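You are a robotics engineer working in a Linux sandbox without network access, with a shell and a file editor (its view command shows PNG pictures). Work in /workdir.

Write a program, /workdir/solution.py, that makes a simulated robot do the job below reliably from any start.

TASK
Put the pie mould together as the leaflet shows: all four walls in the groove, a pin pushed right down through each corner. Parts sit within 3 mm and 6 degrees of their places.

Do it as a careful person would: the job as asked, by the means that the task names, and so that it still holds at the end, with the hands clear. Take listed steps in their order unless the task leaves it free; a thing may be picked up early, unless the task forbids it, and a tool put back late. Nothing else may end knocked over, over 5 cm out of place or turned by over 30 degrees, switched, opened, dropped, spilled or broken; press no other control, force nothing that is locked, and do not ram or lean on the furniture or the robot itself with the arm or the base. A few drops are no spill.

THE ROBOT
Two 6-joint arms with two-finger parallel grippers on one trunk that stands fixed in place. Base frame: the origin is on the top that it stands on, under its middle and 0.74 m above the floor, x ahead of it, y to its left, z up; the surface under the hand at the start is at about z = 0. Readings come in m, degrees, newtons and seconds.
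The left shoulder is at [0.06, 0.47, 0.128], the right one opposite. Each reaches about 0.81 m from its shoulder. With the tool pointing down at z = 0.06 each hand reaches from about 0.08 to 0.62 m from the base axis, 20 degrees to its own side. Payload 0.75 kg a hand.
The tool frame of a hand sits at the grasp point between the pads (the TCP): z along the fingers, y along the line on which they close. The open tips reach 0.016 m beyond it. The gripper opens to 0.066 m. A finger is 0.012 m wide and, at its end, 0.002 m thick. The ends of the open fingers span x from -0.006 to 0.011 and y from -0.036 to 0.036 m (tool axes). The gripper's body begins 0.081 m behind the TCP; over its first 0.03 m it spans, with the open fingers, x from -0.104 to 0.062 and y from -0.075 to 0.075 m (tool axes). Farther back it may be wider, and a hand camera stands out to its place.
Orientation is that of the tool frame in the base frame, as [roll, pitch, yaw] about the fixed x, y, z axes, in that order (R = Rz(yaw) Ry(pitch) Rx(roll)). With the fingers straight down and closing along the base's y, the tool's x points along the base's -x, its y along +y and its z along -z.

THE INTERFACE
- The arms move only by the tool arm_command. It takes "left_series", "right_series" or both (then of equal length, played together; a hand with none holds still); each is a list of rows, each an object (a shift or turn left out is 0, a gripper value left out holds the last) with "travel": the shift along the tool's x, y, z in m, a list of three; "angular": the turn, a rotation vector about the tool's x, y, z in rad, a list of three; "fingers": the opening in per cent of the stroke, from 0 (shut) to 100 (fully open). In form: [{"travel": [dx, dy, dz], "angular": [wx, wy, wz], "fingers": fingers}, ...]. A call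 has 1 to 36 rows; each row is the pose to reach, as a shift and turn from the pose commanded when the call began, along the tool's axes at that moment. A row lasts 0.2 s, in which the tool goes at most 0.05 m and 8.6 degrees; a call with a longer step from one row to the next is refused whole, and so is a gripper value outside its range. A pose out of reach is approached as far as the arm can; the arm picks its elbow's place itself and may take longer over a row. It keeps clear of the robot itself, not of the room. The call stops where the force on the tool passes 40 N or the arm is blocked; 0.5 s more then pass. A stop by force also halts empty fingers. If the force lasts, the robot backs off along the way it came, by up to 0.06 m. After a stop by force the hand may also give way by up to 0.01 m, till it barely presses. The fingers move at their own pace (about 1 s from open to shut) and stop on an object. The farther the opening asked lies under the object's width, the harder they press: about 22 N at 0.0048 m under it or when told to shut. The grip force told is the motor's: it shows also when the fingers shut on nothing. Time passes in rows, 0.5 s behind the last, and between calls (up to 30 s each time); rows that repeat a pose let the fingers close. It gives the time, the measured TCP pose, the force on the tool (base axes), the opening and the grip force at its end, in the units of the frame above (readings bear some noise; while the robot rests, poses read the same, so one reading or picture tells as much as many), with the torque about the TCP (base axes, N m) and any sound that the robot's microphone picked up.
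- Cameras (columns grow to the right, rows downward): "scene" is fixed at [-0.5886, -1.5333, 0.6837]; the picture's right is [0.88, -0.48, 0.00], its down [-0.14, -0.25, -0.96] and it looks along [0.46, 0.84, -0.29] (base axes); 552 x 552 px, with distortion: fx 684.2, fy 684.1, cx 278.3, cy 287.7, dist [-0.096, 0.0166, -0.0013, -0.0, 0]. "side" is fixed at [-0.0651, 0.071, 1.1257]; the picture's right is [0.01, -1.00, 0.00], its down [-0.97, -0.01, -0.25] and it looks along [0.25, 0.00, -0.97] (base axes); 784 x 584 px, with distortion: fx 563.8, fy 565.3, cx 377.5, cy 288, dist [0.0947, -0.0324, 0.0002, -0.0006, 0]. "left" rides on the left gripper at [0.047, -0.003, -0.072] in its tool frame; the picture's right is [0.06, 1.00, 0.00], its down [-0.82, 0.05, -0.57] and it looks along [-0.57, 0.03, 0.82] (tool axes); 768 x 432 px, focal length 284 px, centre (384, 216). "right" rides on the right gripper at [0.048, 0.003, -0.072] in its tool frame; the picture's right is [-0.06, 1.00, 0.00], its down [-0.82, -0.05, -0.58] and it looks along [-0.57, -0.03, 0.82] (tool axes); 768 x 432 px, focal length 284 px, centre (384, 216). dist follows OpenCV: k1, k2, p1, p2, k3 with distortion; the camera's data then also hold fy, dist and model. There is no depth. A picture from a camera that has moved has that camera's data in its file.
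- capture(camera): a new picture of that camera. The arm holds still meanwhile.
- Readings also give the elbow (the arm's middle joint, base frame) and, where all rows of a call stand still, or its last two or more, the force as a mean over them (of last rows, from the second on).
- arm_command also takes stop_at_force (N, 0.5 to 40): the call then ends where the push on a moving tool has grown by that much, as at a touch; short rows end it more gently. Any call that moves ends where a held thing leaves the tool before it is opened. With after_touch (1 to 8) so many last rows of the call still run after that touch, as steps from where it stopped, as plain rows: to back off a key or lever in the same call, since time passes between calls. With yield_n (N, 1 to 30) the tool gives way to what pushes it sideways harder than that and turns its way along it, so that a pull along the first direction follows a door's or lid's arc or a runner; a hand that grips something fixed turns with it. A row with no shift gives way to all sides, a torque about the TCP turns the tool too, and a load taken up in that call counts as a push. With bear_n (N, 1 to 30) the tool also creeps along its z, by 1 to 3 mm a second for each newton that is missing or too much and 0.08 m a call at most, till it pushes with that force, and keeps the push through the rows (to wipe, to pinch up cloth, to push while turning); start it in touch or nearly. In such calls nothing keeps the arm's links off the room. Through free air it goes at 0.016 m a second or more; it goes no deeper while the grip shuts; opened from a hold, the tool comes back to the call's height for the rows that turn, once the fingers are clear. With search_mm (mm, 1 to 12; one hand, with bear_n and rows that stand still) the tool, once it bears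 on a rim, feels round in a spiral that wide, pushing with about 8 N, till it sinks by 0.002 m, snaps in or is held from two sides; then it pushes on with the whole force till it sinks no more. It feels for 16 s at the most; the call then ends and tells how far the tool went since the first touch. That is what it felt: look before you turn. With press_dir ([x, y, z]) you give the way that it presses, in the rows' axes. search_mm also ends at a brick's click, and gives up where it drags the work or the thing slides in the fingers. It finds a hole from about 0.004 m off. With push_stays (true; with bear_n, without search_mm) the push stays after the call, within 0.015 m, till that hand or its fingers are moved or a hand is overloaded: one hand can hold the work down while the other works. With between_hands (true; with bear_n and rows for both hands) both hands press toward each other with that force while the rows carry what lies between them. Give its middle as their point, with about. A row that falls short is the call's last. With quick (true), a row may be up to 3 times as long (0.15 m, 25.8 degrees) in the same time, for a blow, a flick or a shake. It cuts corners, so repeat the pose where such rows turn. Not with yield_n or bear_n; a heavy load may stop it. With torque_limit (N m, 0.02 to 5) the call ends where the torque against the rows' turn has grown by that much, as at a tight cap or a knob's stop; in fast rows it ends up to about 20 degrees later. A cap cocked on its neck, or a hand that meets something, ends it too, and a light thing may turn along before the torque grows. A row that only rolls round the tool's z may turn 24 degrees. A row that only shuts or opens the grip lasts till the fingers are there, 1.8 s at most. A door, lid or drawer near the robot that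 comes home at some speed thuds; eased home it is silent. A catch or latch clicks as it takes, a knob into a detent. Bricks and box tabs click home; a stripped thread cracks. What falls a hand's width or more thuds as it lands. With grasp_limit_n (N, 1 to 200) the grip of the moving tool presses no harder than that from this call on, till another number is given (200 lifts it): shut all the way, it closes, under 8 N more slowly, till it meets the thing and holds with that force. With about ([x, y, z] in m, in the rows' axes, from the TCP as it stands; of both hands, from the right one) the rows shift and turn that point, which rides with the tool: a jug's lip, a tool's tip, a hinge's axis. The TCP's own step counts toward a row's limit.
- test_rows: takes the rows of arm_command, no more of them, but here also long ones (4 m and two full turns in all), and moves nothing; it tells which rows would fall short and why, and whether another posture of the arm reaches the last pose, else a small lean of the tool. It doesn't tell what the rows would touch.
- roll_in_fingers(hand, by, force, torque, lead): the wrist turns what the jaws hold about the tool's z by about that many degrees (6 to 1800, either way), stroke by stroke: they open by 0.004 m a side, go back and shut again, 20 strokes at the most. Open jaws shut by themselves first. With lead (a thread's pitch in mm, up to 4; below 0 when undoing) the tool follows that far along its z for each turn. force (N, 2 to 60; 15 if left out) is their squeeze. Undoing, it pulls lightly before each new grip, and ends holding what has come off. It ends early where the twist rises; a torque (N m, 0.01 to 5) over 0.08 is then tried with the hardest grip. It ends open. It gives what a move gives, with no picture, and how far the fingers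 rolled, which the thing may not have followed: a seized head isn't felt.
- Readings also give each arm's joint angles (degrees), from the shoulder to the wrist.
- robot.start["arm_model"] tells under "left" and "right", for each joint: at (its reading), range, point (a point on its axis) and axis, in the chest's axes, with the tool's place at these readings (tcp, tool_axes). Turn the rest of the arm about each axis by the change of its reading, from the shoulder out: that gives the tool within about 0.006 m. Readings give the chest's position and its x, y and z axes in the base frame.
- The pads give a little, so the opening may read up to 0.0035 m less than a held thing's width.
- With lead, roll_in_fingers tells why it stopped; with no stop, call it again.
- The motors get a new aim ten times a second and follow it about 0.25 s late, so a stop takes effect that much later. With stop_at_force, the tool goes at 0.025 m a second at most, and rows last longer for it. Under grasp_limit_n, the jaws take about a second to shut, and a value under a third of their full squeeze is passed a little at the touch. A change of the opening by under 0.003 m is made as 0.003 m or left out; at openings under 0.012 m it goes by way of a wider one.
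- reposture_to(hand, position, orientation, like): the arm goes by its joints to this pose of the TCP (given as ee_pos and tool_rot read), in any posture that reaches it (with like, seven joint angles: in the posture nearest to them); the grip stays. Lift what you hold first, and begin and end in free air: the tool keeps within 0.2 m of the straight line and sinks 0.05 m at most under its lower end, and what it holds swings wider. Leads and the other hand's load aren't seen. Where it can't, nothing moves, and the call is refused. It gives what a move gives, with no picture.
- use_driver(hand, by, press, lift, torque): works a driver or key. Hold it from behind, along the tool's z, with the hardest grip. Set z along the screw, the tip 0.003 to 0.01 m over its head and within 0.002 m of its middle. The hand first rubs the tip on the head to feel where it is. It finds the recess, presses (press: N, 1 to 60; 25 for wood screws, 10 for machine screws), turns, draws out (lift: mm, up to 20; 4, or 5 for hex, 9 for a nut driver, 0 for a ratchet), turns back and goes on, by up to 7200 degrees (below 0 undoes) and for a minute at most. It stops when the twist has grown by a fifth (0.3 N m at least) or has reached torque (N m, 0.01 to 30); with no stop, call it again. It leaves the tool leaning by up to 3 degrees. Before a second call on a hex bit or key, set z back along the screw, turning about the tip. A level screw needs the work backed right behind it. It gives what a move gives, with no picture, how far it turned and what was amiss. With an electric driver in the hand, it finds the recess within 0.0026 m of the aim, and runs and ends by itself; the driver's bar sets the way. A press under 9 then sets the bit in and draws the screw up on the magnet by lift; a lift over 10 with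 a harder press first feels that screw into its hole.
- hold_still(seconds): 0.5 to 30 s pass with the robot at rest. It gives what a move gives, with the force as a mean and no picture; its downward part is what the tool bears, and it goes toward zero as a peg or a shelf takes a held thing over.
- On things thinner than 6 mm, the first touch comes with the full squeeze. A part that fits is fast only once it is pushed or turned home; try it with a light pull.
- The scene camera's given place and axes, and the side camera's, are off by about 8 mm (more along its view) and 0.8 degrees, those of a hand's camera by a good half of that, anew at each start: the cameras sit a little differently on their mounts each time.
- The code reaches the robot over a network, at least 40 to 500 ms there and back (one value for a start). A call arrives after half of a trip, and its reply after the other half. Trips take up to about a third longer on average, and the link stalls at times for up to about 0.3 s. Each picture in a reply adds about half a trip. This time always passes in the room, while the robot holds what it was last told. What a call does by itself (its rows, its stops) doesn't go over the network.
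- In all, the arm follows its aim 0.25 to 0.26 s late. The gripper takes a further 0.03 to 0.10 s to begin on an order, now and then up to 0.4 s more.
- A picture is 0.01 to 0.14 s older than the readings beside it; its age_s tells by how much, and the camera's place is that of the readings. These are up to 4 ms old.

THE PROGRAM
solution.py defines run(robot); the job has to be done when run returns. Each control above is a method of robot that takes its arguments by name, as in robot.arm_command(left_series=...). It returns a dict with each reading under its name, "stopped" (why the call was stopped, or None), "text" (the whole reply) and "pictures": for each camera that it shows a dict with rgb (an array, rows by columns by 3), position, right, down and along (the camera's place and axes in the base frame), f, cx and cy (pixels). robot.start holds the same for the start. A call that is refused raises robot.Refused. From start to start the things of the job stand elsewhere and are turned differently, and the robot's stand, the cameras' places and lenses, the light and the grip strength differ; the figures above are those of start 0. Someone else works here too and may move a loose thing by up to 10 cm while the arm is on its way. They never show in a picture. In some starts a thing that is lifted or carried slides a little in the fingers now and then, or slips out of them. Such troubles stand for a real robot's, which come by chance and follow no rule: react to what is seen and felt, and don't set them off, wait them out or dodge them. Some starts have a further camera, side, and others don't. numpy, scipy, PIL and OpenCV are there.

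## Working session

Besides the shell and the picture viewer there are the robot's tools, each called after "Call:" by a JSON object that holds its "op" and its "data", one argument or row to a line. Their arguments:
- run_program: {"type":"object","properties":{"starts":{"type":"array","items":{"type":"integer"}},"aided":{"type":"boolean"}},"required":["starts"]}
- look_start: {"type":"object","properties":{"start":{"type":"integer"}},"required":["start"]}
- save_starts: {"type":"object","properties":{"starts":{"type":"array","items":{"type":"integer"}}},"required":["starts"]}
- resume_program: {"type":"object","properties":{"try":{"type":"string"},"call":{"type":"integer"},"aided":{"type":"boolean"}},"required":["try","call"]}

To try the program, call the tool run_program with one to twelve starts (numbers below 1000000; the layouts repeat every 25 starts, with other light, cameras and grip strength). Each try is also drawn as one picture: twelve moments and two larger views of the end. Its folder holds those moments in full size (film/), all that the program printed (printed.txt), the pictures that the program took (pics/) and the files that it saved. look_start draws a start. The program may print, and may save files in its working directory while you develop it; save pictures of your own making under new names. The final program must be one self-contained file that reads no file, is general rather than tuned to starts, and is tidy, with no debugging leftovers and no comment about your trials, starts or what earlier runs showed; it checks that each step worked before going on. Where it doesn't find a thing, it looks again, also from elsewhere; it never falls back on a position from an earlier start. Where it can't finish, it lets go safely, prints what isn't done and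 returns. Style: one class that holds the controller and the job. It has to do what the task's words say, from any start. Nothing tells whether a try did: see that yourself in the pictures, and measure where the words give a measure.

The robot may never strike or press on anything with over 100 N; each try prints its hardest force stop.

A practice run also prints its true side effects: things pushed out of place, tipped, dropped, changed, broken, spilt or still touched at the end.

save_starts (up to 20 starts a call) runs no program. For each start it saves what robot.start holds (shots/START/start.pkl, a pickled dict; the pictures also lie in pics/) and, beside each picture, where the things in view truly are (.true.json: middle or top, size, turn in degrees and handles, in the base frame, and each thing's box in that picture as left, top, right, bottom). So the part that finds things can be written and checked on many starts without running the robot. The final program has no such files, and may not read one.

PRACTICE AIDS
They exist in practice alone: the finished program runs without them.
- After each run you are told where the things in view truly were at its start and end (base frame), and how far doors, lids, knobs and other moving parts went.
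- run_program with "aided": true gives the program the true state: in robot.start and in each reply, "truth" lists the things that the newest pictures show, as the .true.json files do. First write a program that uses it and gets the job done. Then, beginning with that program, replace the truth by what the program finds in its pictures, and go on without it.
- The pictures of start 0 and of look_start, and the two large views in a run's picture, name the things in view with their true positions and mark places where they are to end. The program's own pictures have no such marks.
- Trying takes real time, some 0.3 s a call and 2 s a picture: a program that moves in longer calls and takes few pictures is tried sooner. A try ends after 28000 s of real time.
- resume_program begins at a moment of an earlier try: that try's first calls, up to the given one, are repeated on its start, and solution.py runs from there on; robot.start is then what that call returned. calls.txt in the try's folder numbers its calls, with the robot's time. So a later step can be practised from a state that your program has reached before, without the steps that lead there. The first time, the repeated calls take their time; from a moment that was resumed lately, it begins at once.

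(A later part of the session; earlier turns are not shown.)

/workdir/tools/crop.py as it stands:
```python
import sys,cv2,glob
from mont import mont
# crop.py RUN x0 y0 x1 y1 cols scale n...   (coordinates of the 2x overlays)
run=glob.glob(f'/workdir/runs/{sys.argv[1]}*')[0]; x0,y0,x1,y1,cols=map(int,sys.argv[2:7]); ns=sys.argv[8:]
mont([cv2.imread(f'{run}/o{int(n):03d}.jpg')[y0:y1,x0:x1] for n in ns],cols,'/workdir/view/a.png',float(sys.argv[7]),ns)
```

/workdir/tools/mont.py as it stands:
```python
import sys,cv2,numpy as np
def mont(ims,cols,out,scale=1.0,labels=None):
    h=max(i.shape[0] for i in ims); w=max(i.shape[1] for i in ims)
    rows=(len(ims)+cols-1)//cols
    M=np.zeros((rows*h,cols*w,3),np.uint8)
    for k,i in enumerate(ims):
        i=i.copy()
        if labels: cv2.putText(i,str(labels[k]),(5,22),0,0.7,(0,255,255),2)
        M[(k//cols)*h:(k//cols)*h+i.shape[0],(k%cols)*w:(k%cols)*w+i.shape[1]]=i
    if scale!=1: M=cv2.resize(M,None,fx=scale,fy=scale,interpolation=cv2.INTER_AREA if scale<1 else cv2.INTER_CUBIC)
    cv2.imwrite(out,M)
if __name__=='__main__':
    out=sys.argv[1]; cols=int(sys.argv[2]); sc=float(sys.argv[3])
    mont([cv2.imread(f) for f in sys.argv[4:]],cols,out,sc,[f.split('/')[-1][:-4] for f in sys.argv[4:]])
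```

```bash
cd /workdir; (cd tools; python crop.py 042_start112 368 100 1168 864 4 0.5 63 66 67 69); sed -n 244,246p runs/042_start112/calls.txt; grep -nE '^(>>|!!)' runs/042_start116/log.txt | head -24
```

```text
244 506.4 s arm_command
245 508.6 s arm_command
246 508.9 s capture
7:>> find #6
30:>> fetch left short wall 1 #12
50:>> seat_wall left short wall 1 #26
85:>> fetch left short wall 2 #49
102:>> seat_wall left short wall 2 #60
138:>> oversee right ['short wall 1', 'short wall 2'] #84
148:>> fetch right long wall 1 #88
165:>> seat_wall right long wall 1 #99
214:>> oversee right ['short wall 1', 'short wall 2', 'long wall 1'] #130
225:>> fetch right long wall 2 #133
244:!! SETBACK long wall 2 has slipped out of the fingers #147
247:>> fetch right long wall 2 #149
265:>> oversee left ['short wall 1', 'short wall 2', 'long wall 1'] #161
277:>> seat_wall right long wall 2 #165
320:!! SETBACK the base is not where it was #189
324:>> find #192
331:>> oversee left ['short wall 1', 'short wall 2', 'long wall 1'] #194
342:>> seat_wall right long wall 2 #197
389:!! SETBACK long wall 2 does not go down into the groove #225
393:>> oversee left ['short wall 1', 'short wall 2', 'long wall 1'] #228
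405:>> seat_wall right long wall 2 #232
452:!! SETBACK long wall 2 does not go down into the groove #258
455:>> oversee left ['short wall 1', 'short wall 2', 'long wall 1'] #260
467:>> seat_wall right long wall 2 #264
```

View /workdir/view/a.png

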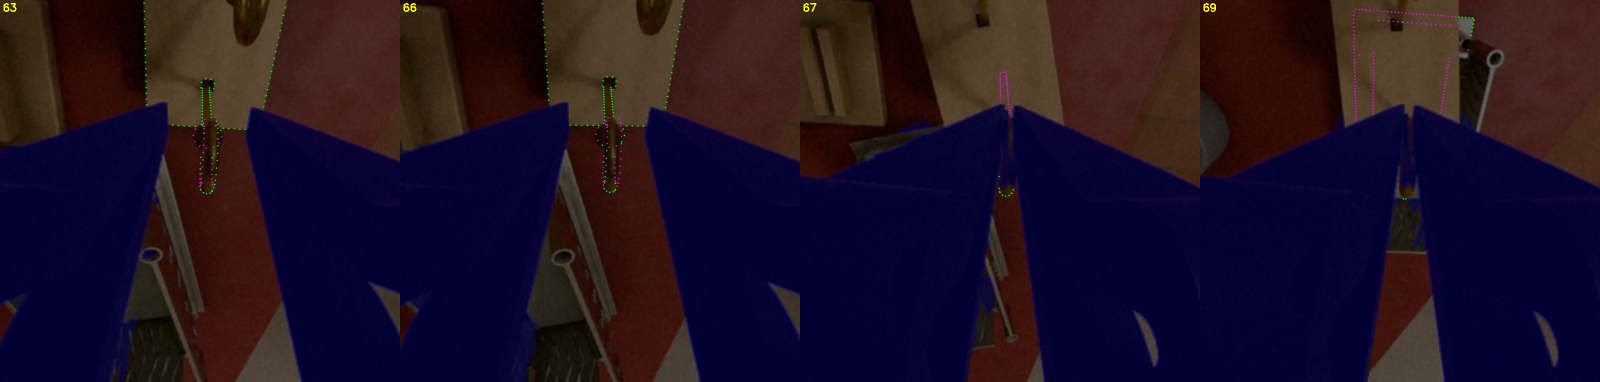

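```bash
cd /workdir; sed -n 225,392p runs/042_start116/log.txt | cut -c1-420 | grep -v '^    f .*xx'
```

```text
>> fetch right long wall 2 #133
    f r 19 err [-2.1 -2.1  0.7  0.7 -0.   0. ] [1.5 1.8 1.1] 0.034 z 0.170 e 131 
  search r wide rack merit 1.47 m 0.73 n 339 at [ 107. -232.] 67
  o37 r wide rack m 0.73 n 339 |x| 0.8 d [-0.6 -0.1 -1.  -0.4  0.3 -0.2] 
  o37 r long wall 2 m 0.77 n 170 |x| 0.4 d [ 0.1  0.   0.1  0.  -0.1 -0. ] 
    f r 9 err [ 0.1 -0.7 -0.3 -0.3  0.2 -0.8] [1.5 0.1 1.6] 0.034 z 0.119 e 138 
  o38 r wide rack m 0.67 n 336 |x| 0.3 d [-0.5 -0.3 -0.1 -0.1  0.1  0. ] 
  o38 r long wall 2 m 0.66 n 173 |x| 0.9 d [ 0.2 -0.   0.2 -0.  -0.1 -0. ] 
    f r 8 err [ 1.8 -0.2 -1.8  0.1 -0.2 -0.2] [ 0.1 -1.4  1.5] 0.034 z 0.070 e 145 
    f r 3 err [ 1.4  0.4  1.   0.  -0.3 -0.1] [-0.1 -0.5 -1.9] 0.034 z 0.073 e 145 
  o39 r wide rack m 0.60 n 282 |x| 0.3 d [-0.5  0.1 -0.2 -0.1  0.1  0. ] 
  o39 r long wall 2 m 0.53 n 131 |x| 0.2 d [ 0. -0.  0. -0.  0.  0.] 
    f r 3 err [-0.5  0.9  1.   0.2 -0.1  0.2] [-0.7 -0.1 -0.9] 0.034 z 0.074 e 145 
    f r 3 err [ 1.   0.8  0.6  0.3 -0.  -0.1] [-0.3 -1.7 -1.4] 0.034 z 0.074 e 145 
    f r 3 err [ 0.3  0.6 -0.   0.2  0.  -0. ] [ 0.9 -0.2 -1.5] 0.034 z 0.074 e 145 
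   trim [ 0.4  0.4  4.7  0.2  0.  -0. ]
   grip r (0, 6) 0.0024 [-0.3 -1.1 -0.1]
    f r 13 err [-1.4 -1.9 -0.7 -0.1  0.   0.2] [ 0.5 -0.9 -2.8] 0.0024 z 0.129 e 137 
  o40 r long wall 2 m 0.63 n 122 |x| 0.7 d [-2.8  0.1 -1.   0.2  2.  -0.3] 
!! SETBACK long wall 2 has slipped out of the fingers #147
truth  [('mould', [0.153, 0.057, 0.007], 74.0, 0), ('short', [0.129, -0.032, 0.044], 164.0, 0), ('long ', [0.122, -0.263, 0.052], 66.0, 0), ('short', [0.179, 0.149, 0.044], 164.0, 6), ('long ', [0.118, 0.066, 0.044], 74.0, 0), ('corne', [0.188, 0.287, 0.058], 70.0, 2), ('corne', [0.206, 0.328, 0.058], 70.0, 2), ('corne', [0.222, 0.371, 0.058], 70.0, 2), ('corne', [0.238, 0.415, 0.058], 70.0, 2), ('wide ', [0.103, -0.
   grip r (0.02,) 0.0201 [-0.5  0.9  0.2]
>> fetch right long wall 2 #149
    f r 3 err [ 1.2 -0.7 -0.6 -0.  -0.  -0.1] [-1.2 -2.4 -1.5] 0.034 z 0.169 e 131 
  search r wide rack merit 1.34 m 0.59 n 341 at [ 107. -231.] 67
  o41 r wide rack m 0.59 n 341 |x| 0.5 d [-0.2  0.2 -0.7 -0.1  0.1 -0.1] 
  o41 r long wall 2 m 0.52 n 172 |x| 1.0 d [-2.8  0.  -0.1  0.  -0.1  0. ] 
    f r 9 err [ 1.4 -0.4 -0.3 -0.3  0.1  0. ] [0.9 0.6 1.3] 0.034 z 0.118 e 139 
  o42 r wide rack m 0.57 n 329 |x| 0.4 d [-0.5 -0.3 -0.  -0.1  0.1  0.1] 
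  o42 r long wall 2 m 0.47 n 173 |x| 0.3 d [-0.2  0.1 -0.1  0.  -0.   0. ] 
    f r 8 err [ 0.4  0.2 -0.1  0.1 -0.  -0.7] [ 0.6  0.5 -0.1] 0.034 z 0.071 e 146 
  o43 r wide rack m 0.58 n 273 |x| 0.3 d [ 0.   0.   0.2 -0.   0.   0. ] 
  o43 r long wall 2 m 0.49 n 127 |x| 0.4 d [ 0.1  0.2 -0.1  0.1 -0.1 -0. ] 
    f r 3 err [-0.8  0.  -0.8 -0.1 -0.1  0.4] [-0.2 -0.1  1. ] 0.034 z 0.070 e 146 
    f r 3 err [-0.3 -0.4 -0.  -0.   0.1  0.2] [0.6 0.  0.5] 0.034 z 0.070 e 146 
   trim [-0.2 -0.4  0.9 -0.2 -0.3  0.3]
   grip r (0, 6) 0.0024 [-0.6  0.7  0.3]
    f r 14 err [-1.4  0.4 -0.   0.3  0.   0.3] [ 0.2  1.3 -2.7] 0.0024 z 0.125 e 138 
  o44 r long wall 2 m 0.55 n 112 |x| 1.0 d [ 1.1  0.2 -3.6  0.5 -0.4  0.1] 
    f r 6 err [-2.  -1.5 -0.7  0.   0.1  0.3] [ 0.7 -0.5 -1.7] 0.0024 z 0.174 e 131 
>> oversee left ['short wall 1', 'short wall 2', 'long wall 1'] #161
    f r 19 err [-2.2  6.4  3.6  1.  -1.   0.7] [-1.8  1.2 -2.9] 0.0024 z 0.303 e 101 
    f l 25 err [-2.  -1.1 -5.3  1.   0.2  0.5] [-1.   2.5 -1.6] 0.066 z 0.186 e 96 
  search l base merit 1.32 m 0.45 n 527 at [153.  57.] 75
  o45 l base m 0.68 n 191 |x| 1.2 d [-1.2 -0.  -1.3  0.4 -0.  -0.3] 
  o45 l short wall 1 m 0.52 n 95 |x| 1.7 d [-0.2 -0.1  0.2 -5.5 -0.1 -0. ] 
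  o45 l short wall 2 m 0.44 n 88 |x| 0.2 d [-0.1  0.  -0.1  0.5  0.   0. ] 
  o45 l long wall 1 m 0.46 n 162 |x| 0.6 d [-0.1 -0.   0.  -0.7 -0.   0.1] 
REL short wall 1 [-0.8 -0.1  0.  -5.6 -0.  -0. ]
REL short wall 2 [-0.3  0.  -0.   0.6  0.  -0. ]
REL long wall 1 [-0.6 -0.   0.  -0.7 -0.   0.1]
TILTS [('short', [0.129, -0.032, 0.044], 0), ('short', [0.179, 0.149, 0.044], 6), ('long ', [0.118, 0.066, 0.044], 0)]
>> seat_wall right long wall 2 #165
    f l 25 err [-3.   0.8  2.4  0.3 -0.9 -0.5] [ 1.8 -0.5  1.2] 0.066 z 0.303 e 100 
    f r 31 err [  4.2  -4.6 -12.1  -1.9   0.4  -0.1] [ 1.4  0.3 -0.7] 0.0024 z 0.146 e 67 
  search r base merit 1.00 m 0.60 n 318 at [153.  57.] 75
  o46 r base m 0.72 n 115 |x| 0.6 d [0.5 1.8 0.4 0.4 0.  0.1] 
  o46 r long wall 2 m 0.58 n 101 |x| 1.1 d [-1.8  0.1  1.8  0.2  1.4 -0.1] 
REL long wall 2 [ 1.5 15.6 79.6  0.9 -0.5 -0.3]
    f r 6 err [ 5.  -1.5  0.2 -0.3 -0.7  0.1] [ 0.1 -0.1  0.1] 0.0024 z 0.122 e 71 
    f r 3 err [-0.4  0.5 -1.  -0.  -0.1  0.2] [ 1.5  4.2 -1.5] 0.0024 z 0.121 e 71 
  o47 r base m 0.64 n 89 |x| 0.4 d [-0.   0.4  0.3  0.1  0.   0. ] 
  o47 r long wall 2 m 0.59 n 100 |x| 0.6 d [-0.  -0.1  0.2 -0.1  0.1 -0. ] 
REL long wall 2 [-0.3  8.4 55.   0.1  0.1  0.2]
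    f r 7 err [ 0.2 -0.6 -0.6  0.1  0.  -0.1] [-0.2  0.2 -0.1] 0.0024 z 0.086 e 76 
  o48 r base m 0.54 n 76 |x| 0.5 d [ 0.3  0.6  0.2 -0.  -0.  -0. ] 
  o48 r long wall 2 m 0.55 n 101 |x| 0.2 d [-0.2  0.   0.2  0.   0.1  0. ] 
REL long wall 2 [ 0.6 10.  19.4 -0.2  0.1 -0.1]
    f r 3 err [ 0.4 -1.9 -2.1 -0.5  0.2 -0.2] [-0.6 -3.3 -0.6] 0.0024 z 0.083 e 76 
    f r 3 err [-0.1 -0.4 -0.7 -0.  -0.   0.3] [0.3 1.4 0.3] 0.0024 z 0.083 e 76 
   trim [-0.4 -0.3 -3.7  0.2  0.6  0.3]
    f r 9 err [ 6.4  1.3  2.9  0.4 -0.3 -0.1] [ 1.8 -0.9 -0.5] 0.0024 z 0.087 e 75 
  o49 r base m 0.47 n 60 |x| 0.4 d [-0.4  0.1 -0.1  0.   0.2 -0. ] 
  MISHAP long wall 2
  o49 r long wall 2 m 0.56 n 98 |x| 0.9 d [-1.  -0.2 -0.2  0.1  0.6  0.2] 
REL long wall 2 [-4.3  5.7 21.4  0.3  1.2  0.2]
    f r 3 err [ 1.7  0.  -0.3  0.  -0.5 -0.2] [ 1.  -3.  -1.6] 0.0024 z 0.087 e 75 
    f r 3 err [ 1.6  0.  -0.  -0.  -0.4 -0.2] [ 1.1 -2.7 -1. ] 0.0024 z 0.087 e 75 
    f r 3 err [-1.6 -1.2  0.8 -0.3  0.4  0.2] [ 0.7 -4.1 -1.2] 0.0024 z 0.088 e 75 
    f r 3 err [-1.1 -0.7  0.1 -0.2  0.2 -0.4] [-0.1 -2.4 -1.5] 0.0024 z 0.088 e 75 
    f r 3 err [-0.1  1.7 -0.3  0.3 -0.1  0. ] [ 0.1  0.1 -1.7] 0.0024 z 0.088 e 75 
    f r 3 err [-0.6  1.1  0.   0.2  0.1  0. ] [ 0.6 -2.8 -1.9] 0.0024 z 0.088 e 75 
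    f r 3 err [-0.   0.6 -0.9  0.2  0.   0. ] [ 1.5  1.2 -0.2] 0.0024 z 0.087 e 75 
   trim [-0.1  0.6  4.2  0.5  0.6  0. ]
    f r 30 err [-4.3  4.5  2.6  0.5  0.   0.2] [-0.2 -0.3  5.3] 0.0024 z 0.073 e 76 
    f r 6 err [-3.4  4.5  6.7  0.6  0.1  0.3] [-0.8  0.7 12.2] 0.0024 z 0.072 e 76 
  o50 r base m 0.35 n 52 |x| 2.9 d [-1.9  4.3 -0.4  0.6  0.2 -1. ] BAD
  search r base None
  o50 r base m 0.35 n 52 |x| 2.9 d [-1.9  4.3 -0.4  0.6  0.2 -1. ] 
  o50 r long wall 2 m 0.56 n 81 |x| 0.9 d [-0.9 -0.1  1.6 -0.4  0.8  0.1] 
REL long wall 2 [-6.5 -0.8  7.8 -0.   1.6  1.4]
    f r 30 err [ 5.9 -1.  -0.4  0.   0.3 -1.3] [ 0.6 -0.1  2. ] 0.0024 z 0.063 e 76 
  o51 r base m 0.22 n 60 |x| 0.5 d [-0.  -0.6  0.3 -0.  -0.1  0.1] BAD
  search r base None
  o51 r base m 0.22 n 60 |x| 0.5 d [-0.  -0.6  0.3 -0.  -0.1  0.1] BAD
!! SETBACK the base is not where it was #189
truth  [('mould', [0.147, 0.057, 0.007], 71.0, 0), ('short', [0.115, -0.033, 0.044], 161.0, 6), ('long ', [0.186, 0.024, 0.047], 72.0, 2), ('short', [0.178, 0.148, 0.044], 161.0, 6), ('long ', [0.106, 0.071, 0.044], 71.0, 9), ('corne', [0.188, 0.287, 0.058], 70.0, 2), ('corne', [0.206, 0.328, 0.058], 70.0, 2), ('corne', [0.222, 0.371, 0.058], 70.0, 2), ('corne', [0.238, 0.415, 0.058], 70.0, 2), ('wide ', [0.105, -0.2
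    f r 14 err [-2.  -0.6 -2.9 -0.5  0.4  0.2] [ 0.3 -0.1 -2.8] 0.0024 z 0.155 e 64 
    f r 3 err [-0.5 -1.   1.2  0.   0.  -0.1] [ 0.   1.3 -2. ] 0.0024 z 0.159 e 63 
>> find #192
    f r 32 err [-2.1  6.5  6.6  0.6 -2.3  0.5] [2.  0.4 0.5] 0.0024 z 0.306 e 101 
  o52 s wide rack m 0.68 n 87 |x| 1.0 d [ 0.4 -2.  -0.7 -0.  -0.1 -0. ] 
  o52 s pin block m 0.61 n 103 |x| 0.3 d [ 0.   0.1 -0.4  0.   0.   0. ] 
  o52 s narrow rack m 0.67 n 63 |x| 0.4 d [-0.2  0.2 -0.6 -0.   0.   0.3] 
  search s base merit 1.33 m 0.42 n 271 at [148.  57.] 72
  o52 s base m 0.69 n 97 |x| 0.2 d [ 0.1  0.1 -0.2 -0.  -0.   0. ] 
>> oversee left ['short wall 1', 'short wall 2', 'long wall 1'] #194
    f l 25 err [ 4.2  1.6 -4.   1.  -0.4  0.8] [ 0.1  2.6 -1. ] 0.066 z 0.187 e 96 
  search l base None
  o53 l base m 0.70 n 189 |x| 0.8 d [-0.9  1.1 -0.8  0.4 -0.   0. ] 
  o53 l short wall 1 m 0.58 n 93 |x| 1.6 d [-0.1 -0.1 -0.  -5.5 -0.1 -0. ] 
  o53 l short wall 2 m 0.42 n 79 |x| 1.7 d [ 1.4  0.   0.2 -4.3  0.1 -0. ] 
  o53 l long wall 1 m 0.53 n 162 |x| 2.6 d [ 0.   0.1  0.  -9.  -0.1  0.1] 
REL short wall 1 [-0.6 -0.1  0.  -5.5  0.  -0. ]
REL short wall 2 [ 0.9  0.   0.  -4.4  0.  -0. ]
REL long wall 1 [-0.6  0.1  0.  -9.  -0.   0.1]
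TILTS [('short', [0.115, -0.033, 0.044], 6), ('short', [0.178, 0.148, 0.044], 6), ('long ', [0.106, 0.071, 0.044], 9)]
>> seat_wall right long wall 2 #197
    f l 25 err [-1.1  1.1  1.5 -0.1 -0.5 -0.9] [ 0.3 -0.2  0.3] 0.066 z 0.303 e 100 
    f r 32 err [  8.   -5.3 -12.9  -2.   -0.1  -0.2] [ 0.9  0.5 -0.6] 0.0024 z 0.145 e 65 
  search r base merit 0.93 m 0.57 n 316 at [147.  58.] 71
  o54 r base m 0.69 n 132 |x| 0.5 d [-0.1  0.8  0.5  0.4  0.   0.1] 
  o54 r long wall 2 m 0.46 n 89 |x| 0.9 d [-3.5  0.1  2.4  0.1  2.7 -0.3] 
REL long wall 2 [-1.7 18.5 79.2  1.2  0.8 -0.5]
    f r 5 err [-0.6  1.3 -2.4  0.   0.3 -0. ] [0.6 0.8 0. ] 0.0024 z 0.120 e 67 
    f r 3 err [-0.2 -1.9 -2.2 -0.6  0.3  0. ] [ 0.   0.4 -2.7] 0.0024 z 0.120 e 67 
    f r 3 err [ 0.  -0.8 -1.  -0.3  0.2  0. ] [1.7 5.  0. ] 0.0024 z 0.121 e 67 
  o55 r base m 0.57 n 97 |x| 0.2 d [ 0.1  0.2  0.2  0.1 -0.  -0.1] 
  o55 r long wall 2 m 0.46 n 89 |x| 0.3 d [-0.6 -0.   0.3  0.   0.4  0. ] 
REL long wall 2 [ 0.1  9.4 54.8  0.  -0.   0.1]
    f r 7 err [-1.1  0.7 -0.4  0.1 -0.1  0.1] [-1.   0.1 -1.1] 0.0024 z 0.086 e 72 
  o56 r base m 0.47 n 87 |x| 1.0 d [-0.1  0.7 -0.3 -0.   0.4  0.4] 
  o56 r long wall 2 m 0.46 n 86 |x| 0.3 d [-0.1 -0.   0.1  0.   0.1 -0. ] 
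REL long wall 2 [ 0.1  8.3 20.1 -0.   0.6 -0.3]
    f r 3 err [ 0.6 -0.4 -1.5 -0.  -0.1 -0.2] [ 0.2  1.  -0.7] 0.0024 z 0.085 e 72 
    f r 3 err [-0.3 -1.2 -1.2 -0.2  0.1  0. ] [ 0.2 -1.1 -1.1] 0.0024 z 0.083 e 72 
    f r 3 err [-1.1 -0.2 -0.6 -0.   0.2  0.3] [-0.6 -0.7 -1. ] 0.0024 z 0.082 e 72 
    f r 3 err [ 0.6  0.7 -0.2  0.1 -0.1  0.1] [ 0.  -2.2 -0.9] 0.0024 z 0.082 e 72 
    f r 3 err [-1.4 -0.4  0.  -0.1  0.3 -0. ] [-0.7 -3.3 -1.7] 0.0024 z 0.082 e 72 
    f r 3 err [-1.3 -0.5  0.1 -0.1  0.3 -0. ] [-0.7 -3.4 -1.1] 0.0024 z 0.082 e 72 
    f r 3 err [ 0.1  0.6  0.1  0.1 -0.1 -0.2] [-0.1 -1.2 -1.5] 0.0024 z 0.082 e 72 
   trim [ 0.2  0.5 -3.4  0.6 -0.3 -0.2]
    f r 8 err [ 5.7  0.6  0.2  0.  -0.3 -0.6] [ 0.7 -4.  -2. ] 0.0024 z 0.085 e 70 
  o57 r base m 0.51 n 62 |x| 0.3 d [-0.2  0.   0.  -0.1  0.  -0.1] 
  MISHAP long wall 2
  o57 r long wall 2 m 0.47 n 85 |x| 1.1 d [-0.1 -0.2 -0.8  0.1 -0.4  0.2] 
REL long wall 2 [-2.7  5.6 17.4  0.3 -0.3 -0.3]
    f r 3 err [ 0.1  1.6  0.7  0.2 -0.1  0.2] [ 2.2 -2.8 -1.3] 0.0024 z 0.086 e 70 
    f r 3 err [ 0.   1.3 -0.4  0.3 -0.1  0.3] [ 1.9  1.2 -0.4] 0.0024 z 0.085 e 70 
    f r 3 err [ 0.4 -0.1 -0.2 -0.1 -0.2  0.2] [ 1.2 -1.7 -1.7] 0.0024 z 0.085 e 70 
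   trim [ 0.1 -0.   1.4 -0.8  0.7  0.2]
    f r 30 err [-4.   1.   3.1  0.   0.   0.3] [ 2.3  2.9 -1.9] 0.0024 z 0.073 e 73 
    f r 6 err [-2.6  2.9  6.6  0.6  0.4 -0.2] [-1.7  1.   8.9] 0.0024 z 0.072 e 73 
  o58 r base m 0.38 n 101 |x| 3.2 d [-1.3  4.1  1.   0.7  0.3 -1.5] 
  o58 r long wall 2 m 0.52 n 69 |x| 0.7 d [-0.5  0.1  1.9 -0.2  0.4 -0. ] 
REL long wall 2 [-4.5  0.9  6.6 -0.   1.2  1.2]
    f r 30 err [ 1.   1.4  7.1  0.5 -0.2  0.1] [ 0.9 -2.8  6. ] 0.0024 z 0.072 e 73 
  o59 r base m 0.49 n 103 |x| 2.5 d [-1.7  1.9 -0.4  0.1  0.3 -1.3] 
  o59 r long wall 2 m 0.51 n 68 |x| 1.4 d [-0.5 -0.4  0.6  0.4  0.4  0.4] 
REL long wall 2 [-4.4  1.6  6.8  0.5  1.2  1.8]
    f r 30 err [ 1.3  2.4  7.1  0.7 -0.5 -0. ] [1.4 0.3 7.2] 0.0024 z 0.071 e 73 
  o60 r base m 0.60 n 86 |x| 2.4 d [ 2.   2.2  0.8  0.2  0.  -0.7] 
  o60 r long wall 2 m 0.43 n 66 |x| 0.8 d [-0.  -0.3  0.4  0.1 -0.2  0.4] 
REL long wall 2 [-0.9  2.   5.9  0.5  0.6  1. ]
!! SETBACK long wall 2 does not go down into the groove #225
truth  [('mould', [0.139, 0.06, 0.007], 67.0, 0), ('short', [0.101, -0.027, 0.044], 157.0, 4), ('long ', [0.168, 0.023, 0.054], 69.0, 0), ('short', [0.176, 0.148, 0.044], 157.0, 6), ('long ', [0.099, 0.076, 0.044], 67.0, 9), ('corne', [0.188, 0.287, 0.058], 70.0, 2), ('corne', [0.206, 0.328, 0.058], 70.0, 2), ('corne', [0.222, 0.371, 0.058], 70.0, 2), ('corne', [0.238, 0.415, 0.058], 70.0, 2), ('wide ', [0.105, -0.23
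    f r 14 err [-8.   0.2 -3.4 -0.4  0.7  0.2] [ 0.6  0.  -2.7] 0.0024 z 0.156 e 61 
    f r 3 err [-0.  -1.  -1.4 -0.1 -0.1  0. ] [-0.6  0.2 -2. ] 0.0024 z 0.158 e 61 
```

```bash
cd /workdir; (cd tools; python crop.py 042_start116 168 0 1368 700 3 0.55 47 48 49 50 57 58)
```

```text
(no output)
```

View /workdir/view/a.png

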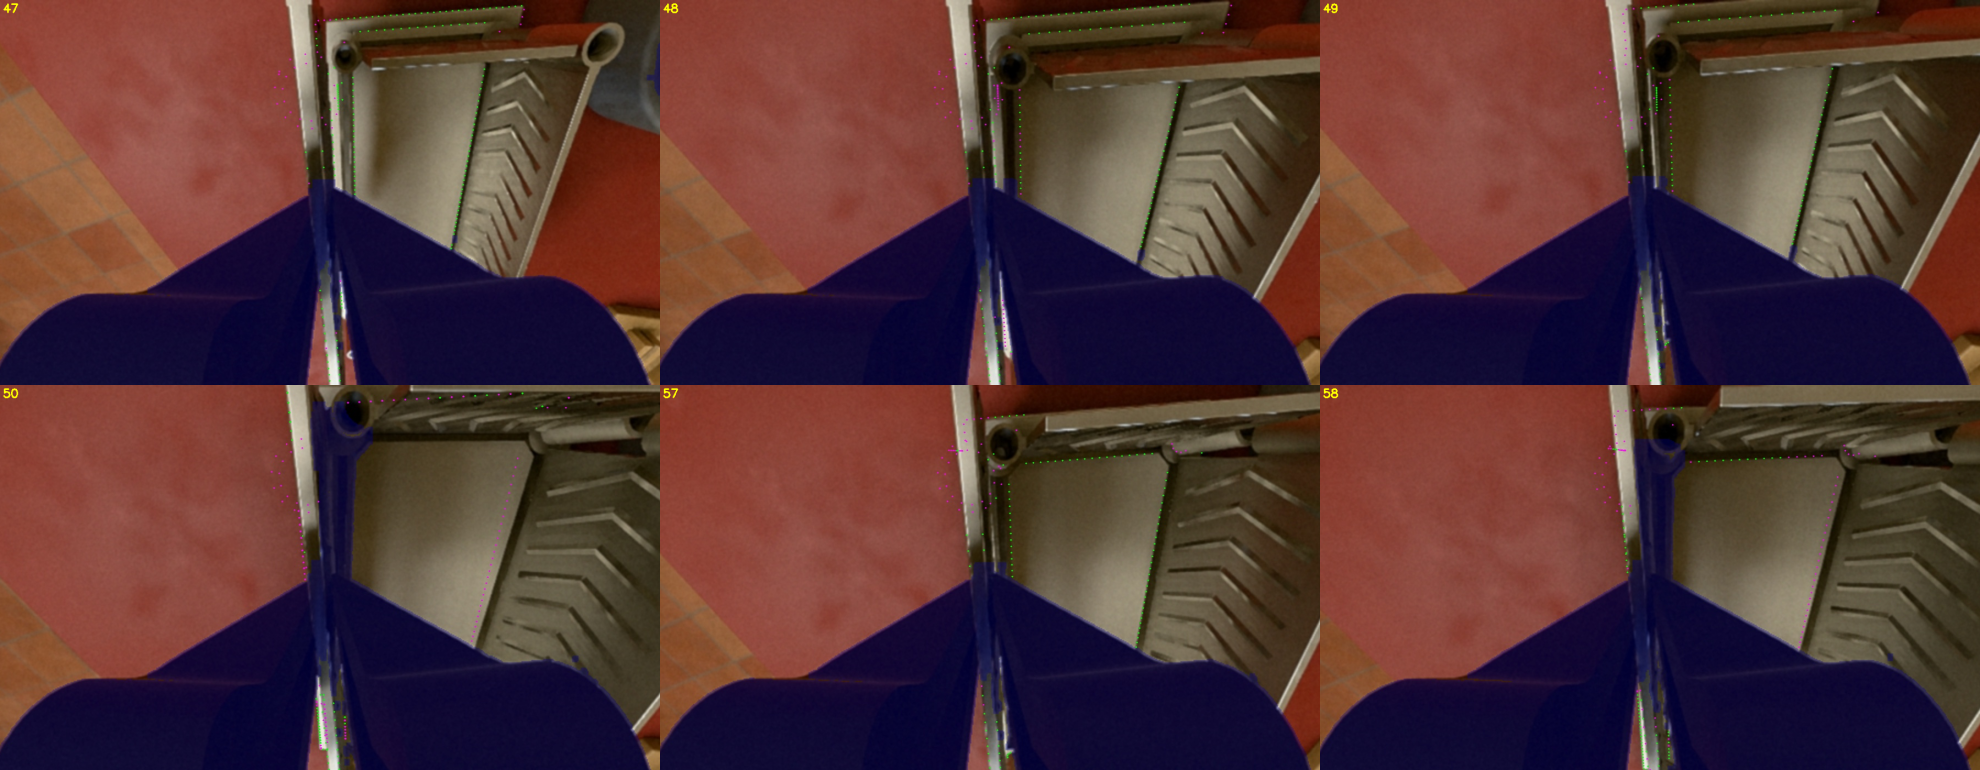

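```bash
cd /workdir; grep -n 'SETBACK' runs/042_start116/log.txt | tail -12; n=$(grep -n 'SETBACK the base is not' runs/042_start116/log.txt | sed -n 2p | cut -d: -f1); sed -n "$((n-45)),$((n+40))p" runs/042_start116/log.txt | cut -c1-330
```

```text
582:!! SETBACK long wall 2 does not go down into the groove #329
646:!! SETBACK long wall 2 does not go down into the groove #362
715:!! SETBACK the base is not where it was #401
763:!! SETBACK the base is not where it was #421
801:!! SETBACK the base is not where it was #437
838:!! SETBACK the base is not where it was #452
874:!! SETBACK the base is not where it was #466
910:!! SETBACK the base is not where it was #480
959:!! SETBACK the base is not where it was #502
999:!! SETBACK the base is not where it was #520
1099:!! SETBACK the base is not where it was #573
1274:!! SETBACK long wall 2 does not go back into the wide rack #662
  o95 r base m 0.68 n 50 |x| 0.3 d [-0.1 -0.5 -0.2 -0.   0.  -0.1] 
  o95 r long wall 2 m 0.19 n 116 |x| 0.8 d [-1.  -0.3 -1.5 -0.1  0.1  0. ] BAD
REL long wall 2 [ 1.6  9.  55.8 -0.  -0.1  0.2]
    f r 7 err [-0.6  1.8  1.4  0.2 -0.1  0.2] [ 1.1 -0.1 -1.6] 0.0024 z 0.081 e 98 
  o96 r base m 0.72 n 34 |x| 0.8 d [ 0.6  1.2  0.4  0.  -0.   0.1] 
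  o96 r long wall 2 m 0.18 n 113 |x| 0.8 d [-1.2 -0.1 -1.6  0.1  0.1  0. ] BAD
REL long wall 2 [-0.6  8.7 21.2  0.1  0.1  0.1]
    f r 3 err [-0.5 -2.4 -3.2 -0.2  0.   0.1] [ 0.7  1.8 -0.8] 0.0024 z 0.078 e 99 
    f r 3 err [ 0.2  2.7  0.3  0.5  0.  -0.2] [ 0.1  0.3 -0.2] 0.0024 z 0.079 e 99 
    f r 3 err [-0.8 -0.6 -0.2 -0.1  0.1  0.1] [ 0.2 -0.8 -1.2] 0.0024 z 0.078 e 99 
    f r 3 err [-0.7 -1.  -0.3 -0.3  0.1  0.1] [ 0.7 -1.2 -0.4] 0.0024 z 0.078 e 99 
    f r 3 err [-0.7 -1.  -0.3 -0.2  0.1  0.1] [ 1.2 -1.5 -0.8] 0.0024 z 0.078 e 99 
    f r 3 err [ 1.4  0.9  0.3  0.2 -0.3 -0.2] [ 0.2 -0.5 -1.3] 0.0024 z 0.078 e 99 
    f r 3 err [ 0.5 -0.2 -0.1 -0.  -0.  -0.3] [ 0.3 -0.5 -1. ] 0.0024 z 0.078 e 99 
   trim [ 0.7 -0.4 -2.   0.1 -0.2 -0.3]
    f r 9 err [ 5.7 -3.4 -0.4 -0.4 -0.1 -0.6] [ 1.5 -4.4  0. ] 0.0024 z 0.078 e 98 
  o97 r base m 0.54 n 35 |x| 0.4 d [-0.5 -0.3 -0.2 -0.1  0.1 -0.1] 
  MISHAP long wall 2
  o97 r long wall 2 m 0.64 n 91 |x| 3.9 d [ 2.4  1.1  2.2 -0.7 -2.4 -1. ] 
REL long wall 2 [ 2.3  7.8 19.7 -0.5 -2.6 -1.6]
    f r 3 err [ 3.8 -2.3 -0.  -0.6 -0.7  0.5] [ 3.3 -3.9 -0.8] 0.0024 z 0.079 e 98 
    f r 3 err [ 4.  -0.4  0.  -0.  -0.5  0.2] [ 4.  -3.1  0.6] 0.0024 z 0.079 e 98 
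    f r 3 err [ 3.4 -0.6 -0.  -0.  -0.  -0.4] [ 5.4 -5.1 -0.2] 0.0027 z 0.078 e 98 
    f r 3 err [ 2.3 -1.8 -0.1 -0.3 -0.2  0. ] [ 5.6 -5.9  0.5] 0.0027 z 0.078 e 98 
    f r 3 err [ 2.4 -0.4 -0.  -0.1 -0.4 -0. ] [ 7.8 -5.7  0.5] 0.0027 z 0.079 e 98 
    f r 3 err [ 1.9  0.1  0.3  0.  -0.  -0.2] [ 7.4 -6.  -0.3] 0.0031 z 0.079 e 98 
    f r 3 err [1.4 0.3 0.1 0.1 0.  0.1] [ 8.5 -3.4 -0.2] 0.0031 z 0.079 e 98 
    f r 3 err [ 1.4 -0.2 -0.  -0.  -0.3  0.1] [ 7.8 -5.   0.7] 0.0031 z 0.079 e 98 
    f r 3 err [ 0.  -0.5 -0.1 -0.1  0.4 -0.3] [ 8.7 -5.   0.9] 0.0034 z 0.079 e 98 
   trim [ 0.4 -0.6  4.1 -1.1  5.2 -0.3]
    f r 30 err [ 6.6  1.5  7.8  0.9 -0.1 -0.8] [ 3.6 -5.  13.9] 0.0024 z 0.066 e 101 
    f r 8 err [ 7.2  3.8 13.   1.7 -0.4 -0.6] [ 2.5 -8.9 16. ] 0.0024 z 0.066 e 102 
  o98 r base m 0.42 n 24 |x| 0.1 d [-0.1  0.1 -0.2 -0.   0.   0.1] 
  MISHAP long wall 2
  o98 r long wall 2 m 0.62 n 81 |x| 1.0 d [ 2.5 -0.3 -4.9  0.3 -2.6  0.6] 
REL long wall 2 [-3.4  5.3  7.6 -0.1 -0.9 -0.1]
    f r 30 err [ 7.6  5.7 10.   1.9  0.4 -1.2] [ 6.  -2.6 13. ] 0.0027 z 0.064 e 104 
  o99 r base m 0.45 n 25 |x| 0.2 d [-0.  -0.  -0.2 -0.1  0.  -0.1] 
  MISHAP long wall 2
  o99 r long wall 2 m 0.56 n 78 |x| 1.8 d [ 1.6 -0.7 -2.4  0.4 -1.9  1.1] 
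REL long wall 2 [-6.3  5.1  7.  -0.8 -0.4 -0. ]
    f r 30 err [ 9.2  5.3  9.2  1.7  0.3 -1.2] [ 6.3 -4.1 12.4] 0.0027 z 0.063 e 105 
  o100 r base m 0.19 n 33 |x| 0.1 d [ 0.1 -0.1  0.1  0.  -0.  -0.1] BAD
  search r base None
  o100 r base m 0.19 n 33 |x| 0.1 d [ 0.1 -0.1  0.1  0.  -0.  -0.1] BAD
!! SETBACK the base is not where it was #401
truth  [('mould', [0.134, 0.062, 0.007], 65.0, 0), ('short', [0.095, -0.021, 0.044], 155.0, 1), ('long ', [0.165, 0.022, 0.054], 64.0, 0), ('short', [0.174, 0.15, 0.044], 155.0, 6), ('long ', [0.096, 0.08, 0.044], 65.0, 9), ('corne', [0.188, 0.287, 0.058], 70.0, 2), ('corne', [0.206, 0.328, 0.058], 70.0, 2), ('corne', [0.222, 0.
    f r 14 err [-26.8   4.8  -0.2   0.7   2.3   1.1] [-0.3  0.3 -3. ] 0.0024 z 0.156 e 96 
    f r 3 err [-0.4  0.1  0.4  0.   0.   0.1] [-0.9  0.6 -2. ] 0.0024 z 0.156 e 96 
>> find #404
    f r 33 err [-3.5 13.7  0.9  2.2 -1.5  0.2] [2.1 0.7 0.4] 0.0024 z 0.300 e 102 
  o101 s wide rack m 0.69 n 87 |x| 0.5 d [-0.2 -0.  -0.5  0.  -0.1  0. ] 
  o101 s pin block m 0.60 n 103 |x| 0.2 d [ 0.   0.1 -0.3  0.   0.   0. ] 
  o101 s narrow rack m 0.68 n 63 |x| 0.4 d [-0.1  0.2 -0.5 -0.   0.   0.1] 
  search s base merit 1.31 m 0.51 n 283 at [136.  62.] 66
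  o101 s base m 0.65 n 101 |x| 0.1 d [ 0.3  0.2 -0.1 -0.  -0.  -0.1] 
>> oversee left ['short wall 1', 'short wall 2', 'long wall 1'] #406
    f l 25 err [ 1.9 -3.4 -3.1  0.4  0.1  0.8] [-0.3  1.8  0.2] 0.066 z 0.188 e 96 
  search l base merit 1.09 m 0.34 n 527 at [135.  61.] 66
  o102 l base m 0.68 n 187 |x| 0.4 d [-0.6  0.1 -0.3  0.2  0.  -0. ] 
  o102 l short wall 1 m 0.59 n 95 |x| 1.6 d [-0.  -0.1  0.3 -5.5  0.1 -0. ] 
  o102 l short wall 2 m 0.42 n 81 |x| 1.3 d [-0.4  0.   0.1 -4.2 -0.1  0. ] 
  o102 l long wall 1 m 0.53 n 137 |x| 2.7 d [ 0.1  0.1 -0.  -9.2 -0.1  0.1] 
REL short wall 1 [-1.2 -0.1  0.  -5.6  0.  -0. ]
REL short wall 2 [ 0.1  0.   0.  -4.3 -0.   0. ]
REL long wall 1 [-0.1  0.1  0.  -9.1 -0.   0.1]
TILTS [('short', [0.096, -0.025, 0.044], 5), ('short', [0.174, 0.15, 0.044], 6), ('long ', [0.096, 0.08, 0.044], 9)]
>> seat_wall right long wall 2 #409
    f l 25 err [-5.2  0.3  0.7 -0.1 -0.7 -0.8] [ 0.4 -0.1  2. ] 0.066 z 0.303 e 101 
    f r 31 err [ 9.1 -0.4 -8.9 -1.4 -0.3 -0.1] [0.9 0.1 1. ] 0.0024 z 0.140 e 96 
  search r base None
  o103 r base m 0.45 n 114 |x| 0.5 d [-1.2  0.6 -0.4  0.1  0.4  0. ] 
  MISHAP long wall 2
  o103 r long wall 2 m 0.56 n 84 |x| 3.6 d [ 1.2  1.4 -0.3 -1.2 -2.5 -1.7] 
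REL long wall 2 [-3.4 19.1 82.4 -0.3 -3.3 -1.9]
    f r 6 err [-0.2  0.2  0.1  0.1 -0.1 -0.3] [ 1.1  3.  -1.2] 0.0024 z 0.110 e 104 
  o104 r base m 0.39 n 64 |x| 0.2 d [-0.  -0.1 -0.2 -0.1  0.  -0.2] 
  o104 r long wall 2 m 0.57 n 86 |x| 0.6 d [-0.1 -0.1 -0.1 -0.1  0.  -0. ] 
REL long wall 2 [-0.2  8.6 56.1 -0.1  0.1 -0.1]
    f r 7 err [-2.   0.6  0.8 -0.2  0.2  0.3] [ 1.1 -0.1  0.6] 0.0024 z 0.075 e 107 
  o105 r base m 0.33 n 39 |x| 0.3 d [ 0.   0.4  0.1 -0.  -0.  -0. ] BAD
  search r base None
  o105 r base m 0.33 n 39 |x| 0.3 d [ 0.   0.4  0.1 -0.  -0.  -0. ] 
  o105 r long wall 2 m 0.61 n 81 |x| 0.3 d [-0.1 -0.2 -0.  -0.1 -0.  -0. ] 
REL long wall 2 [ 0.2  7.  20.4 -0.2 -0.3  0.4]
    f r 3 err [-0.6 -0.4 -2.1  0.1  0.1  0. ] [-0.2  0.6 -0.5] 0.0024 z 0.073 e 107 
```

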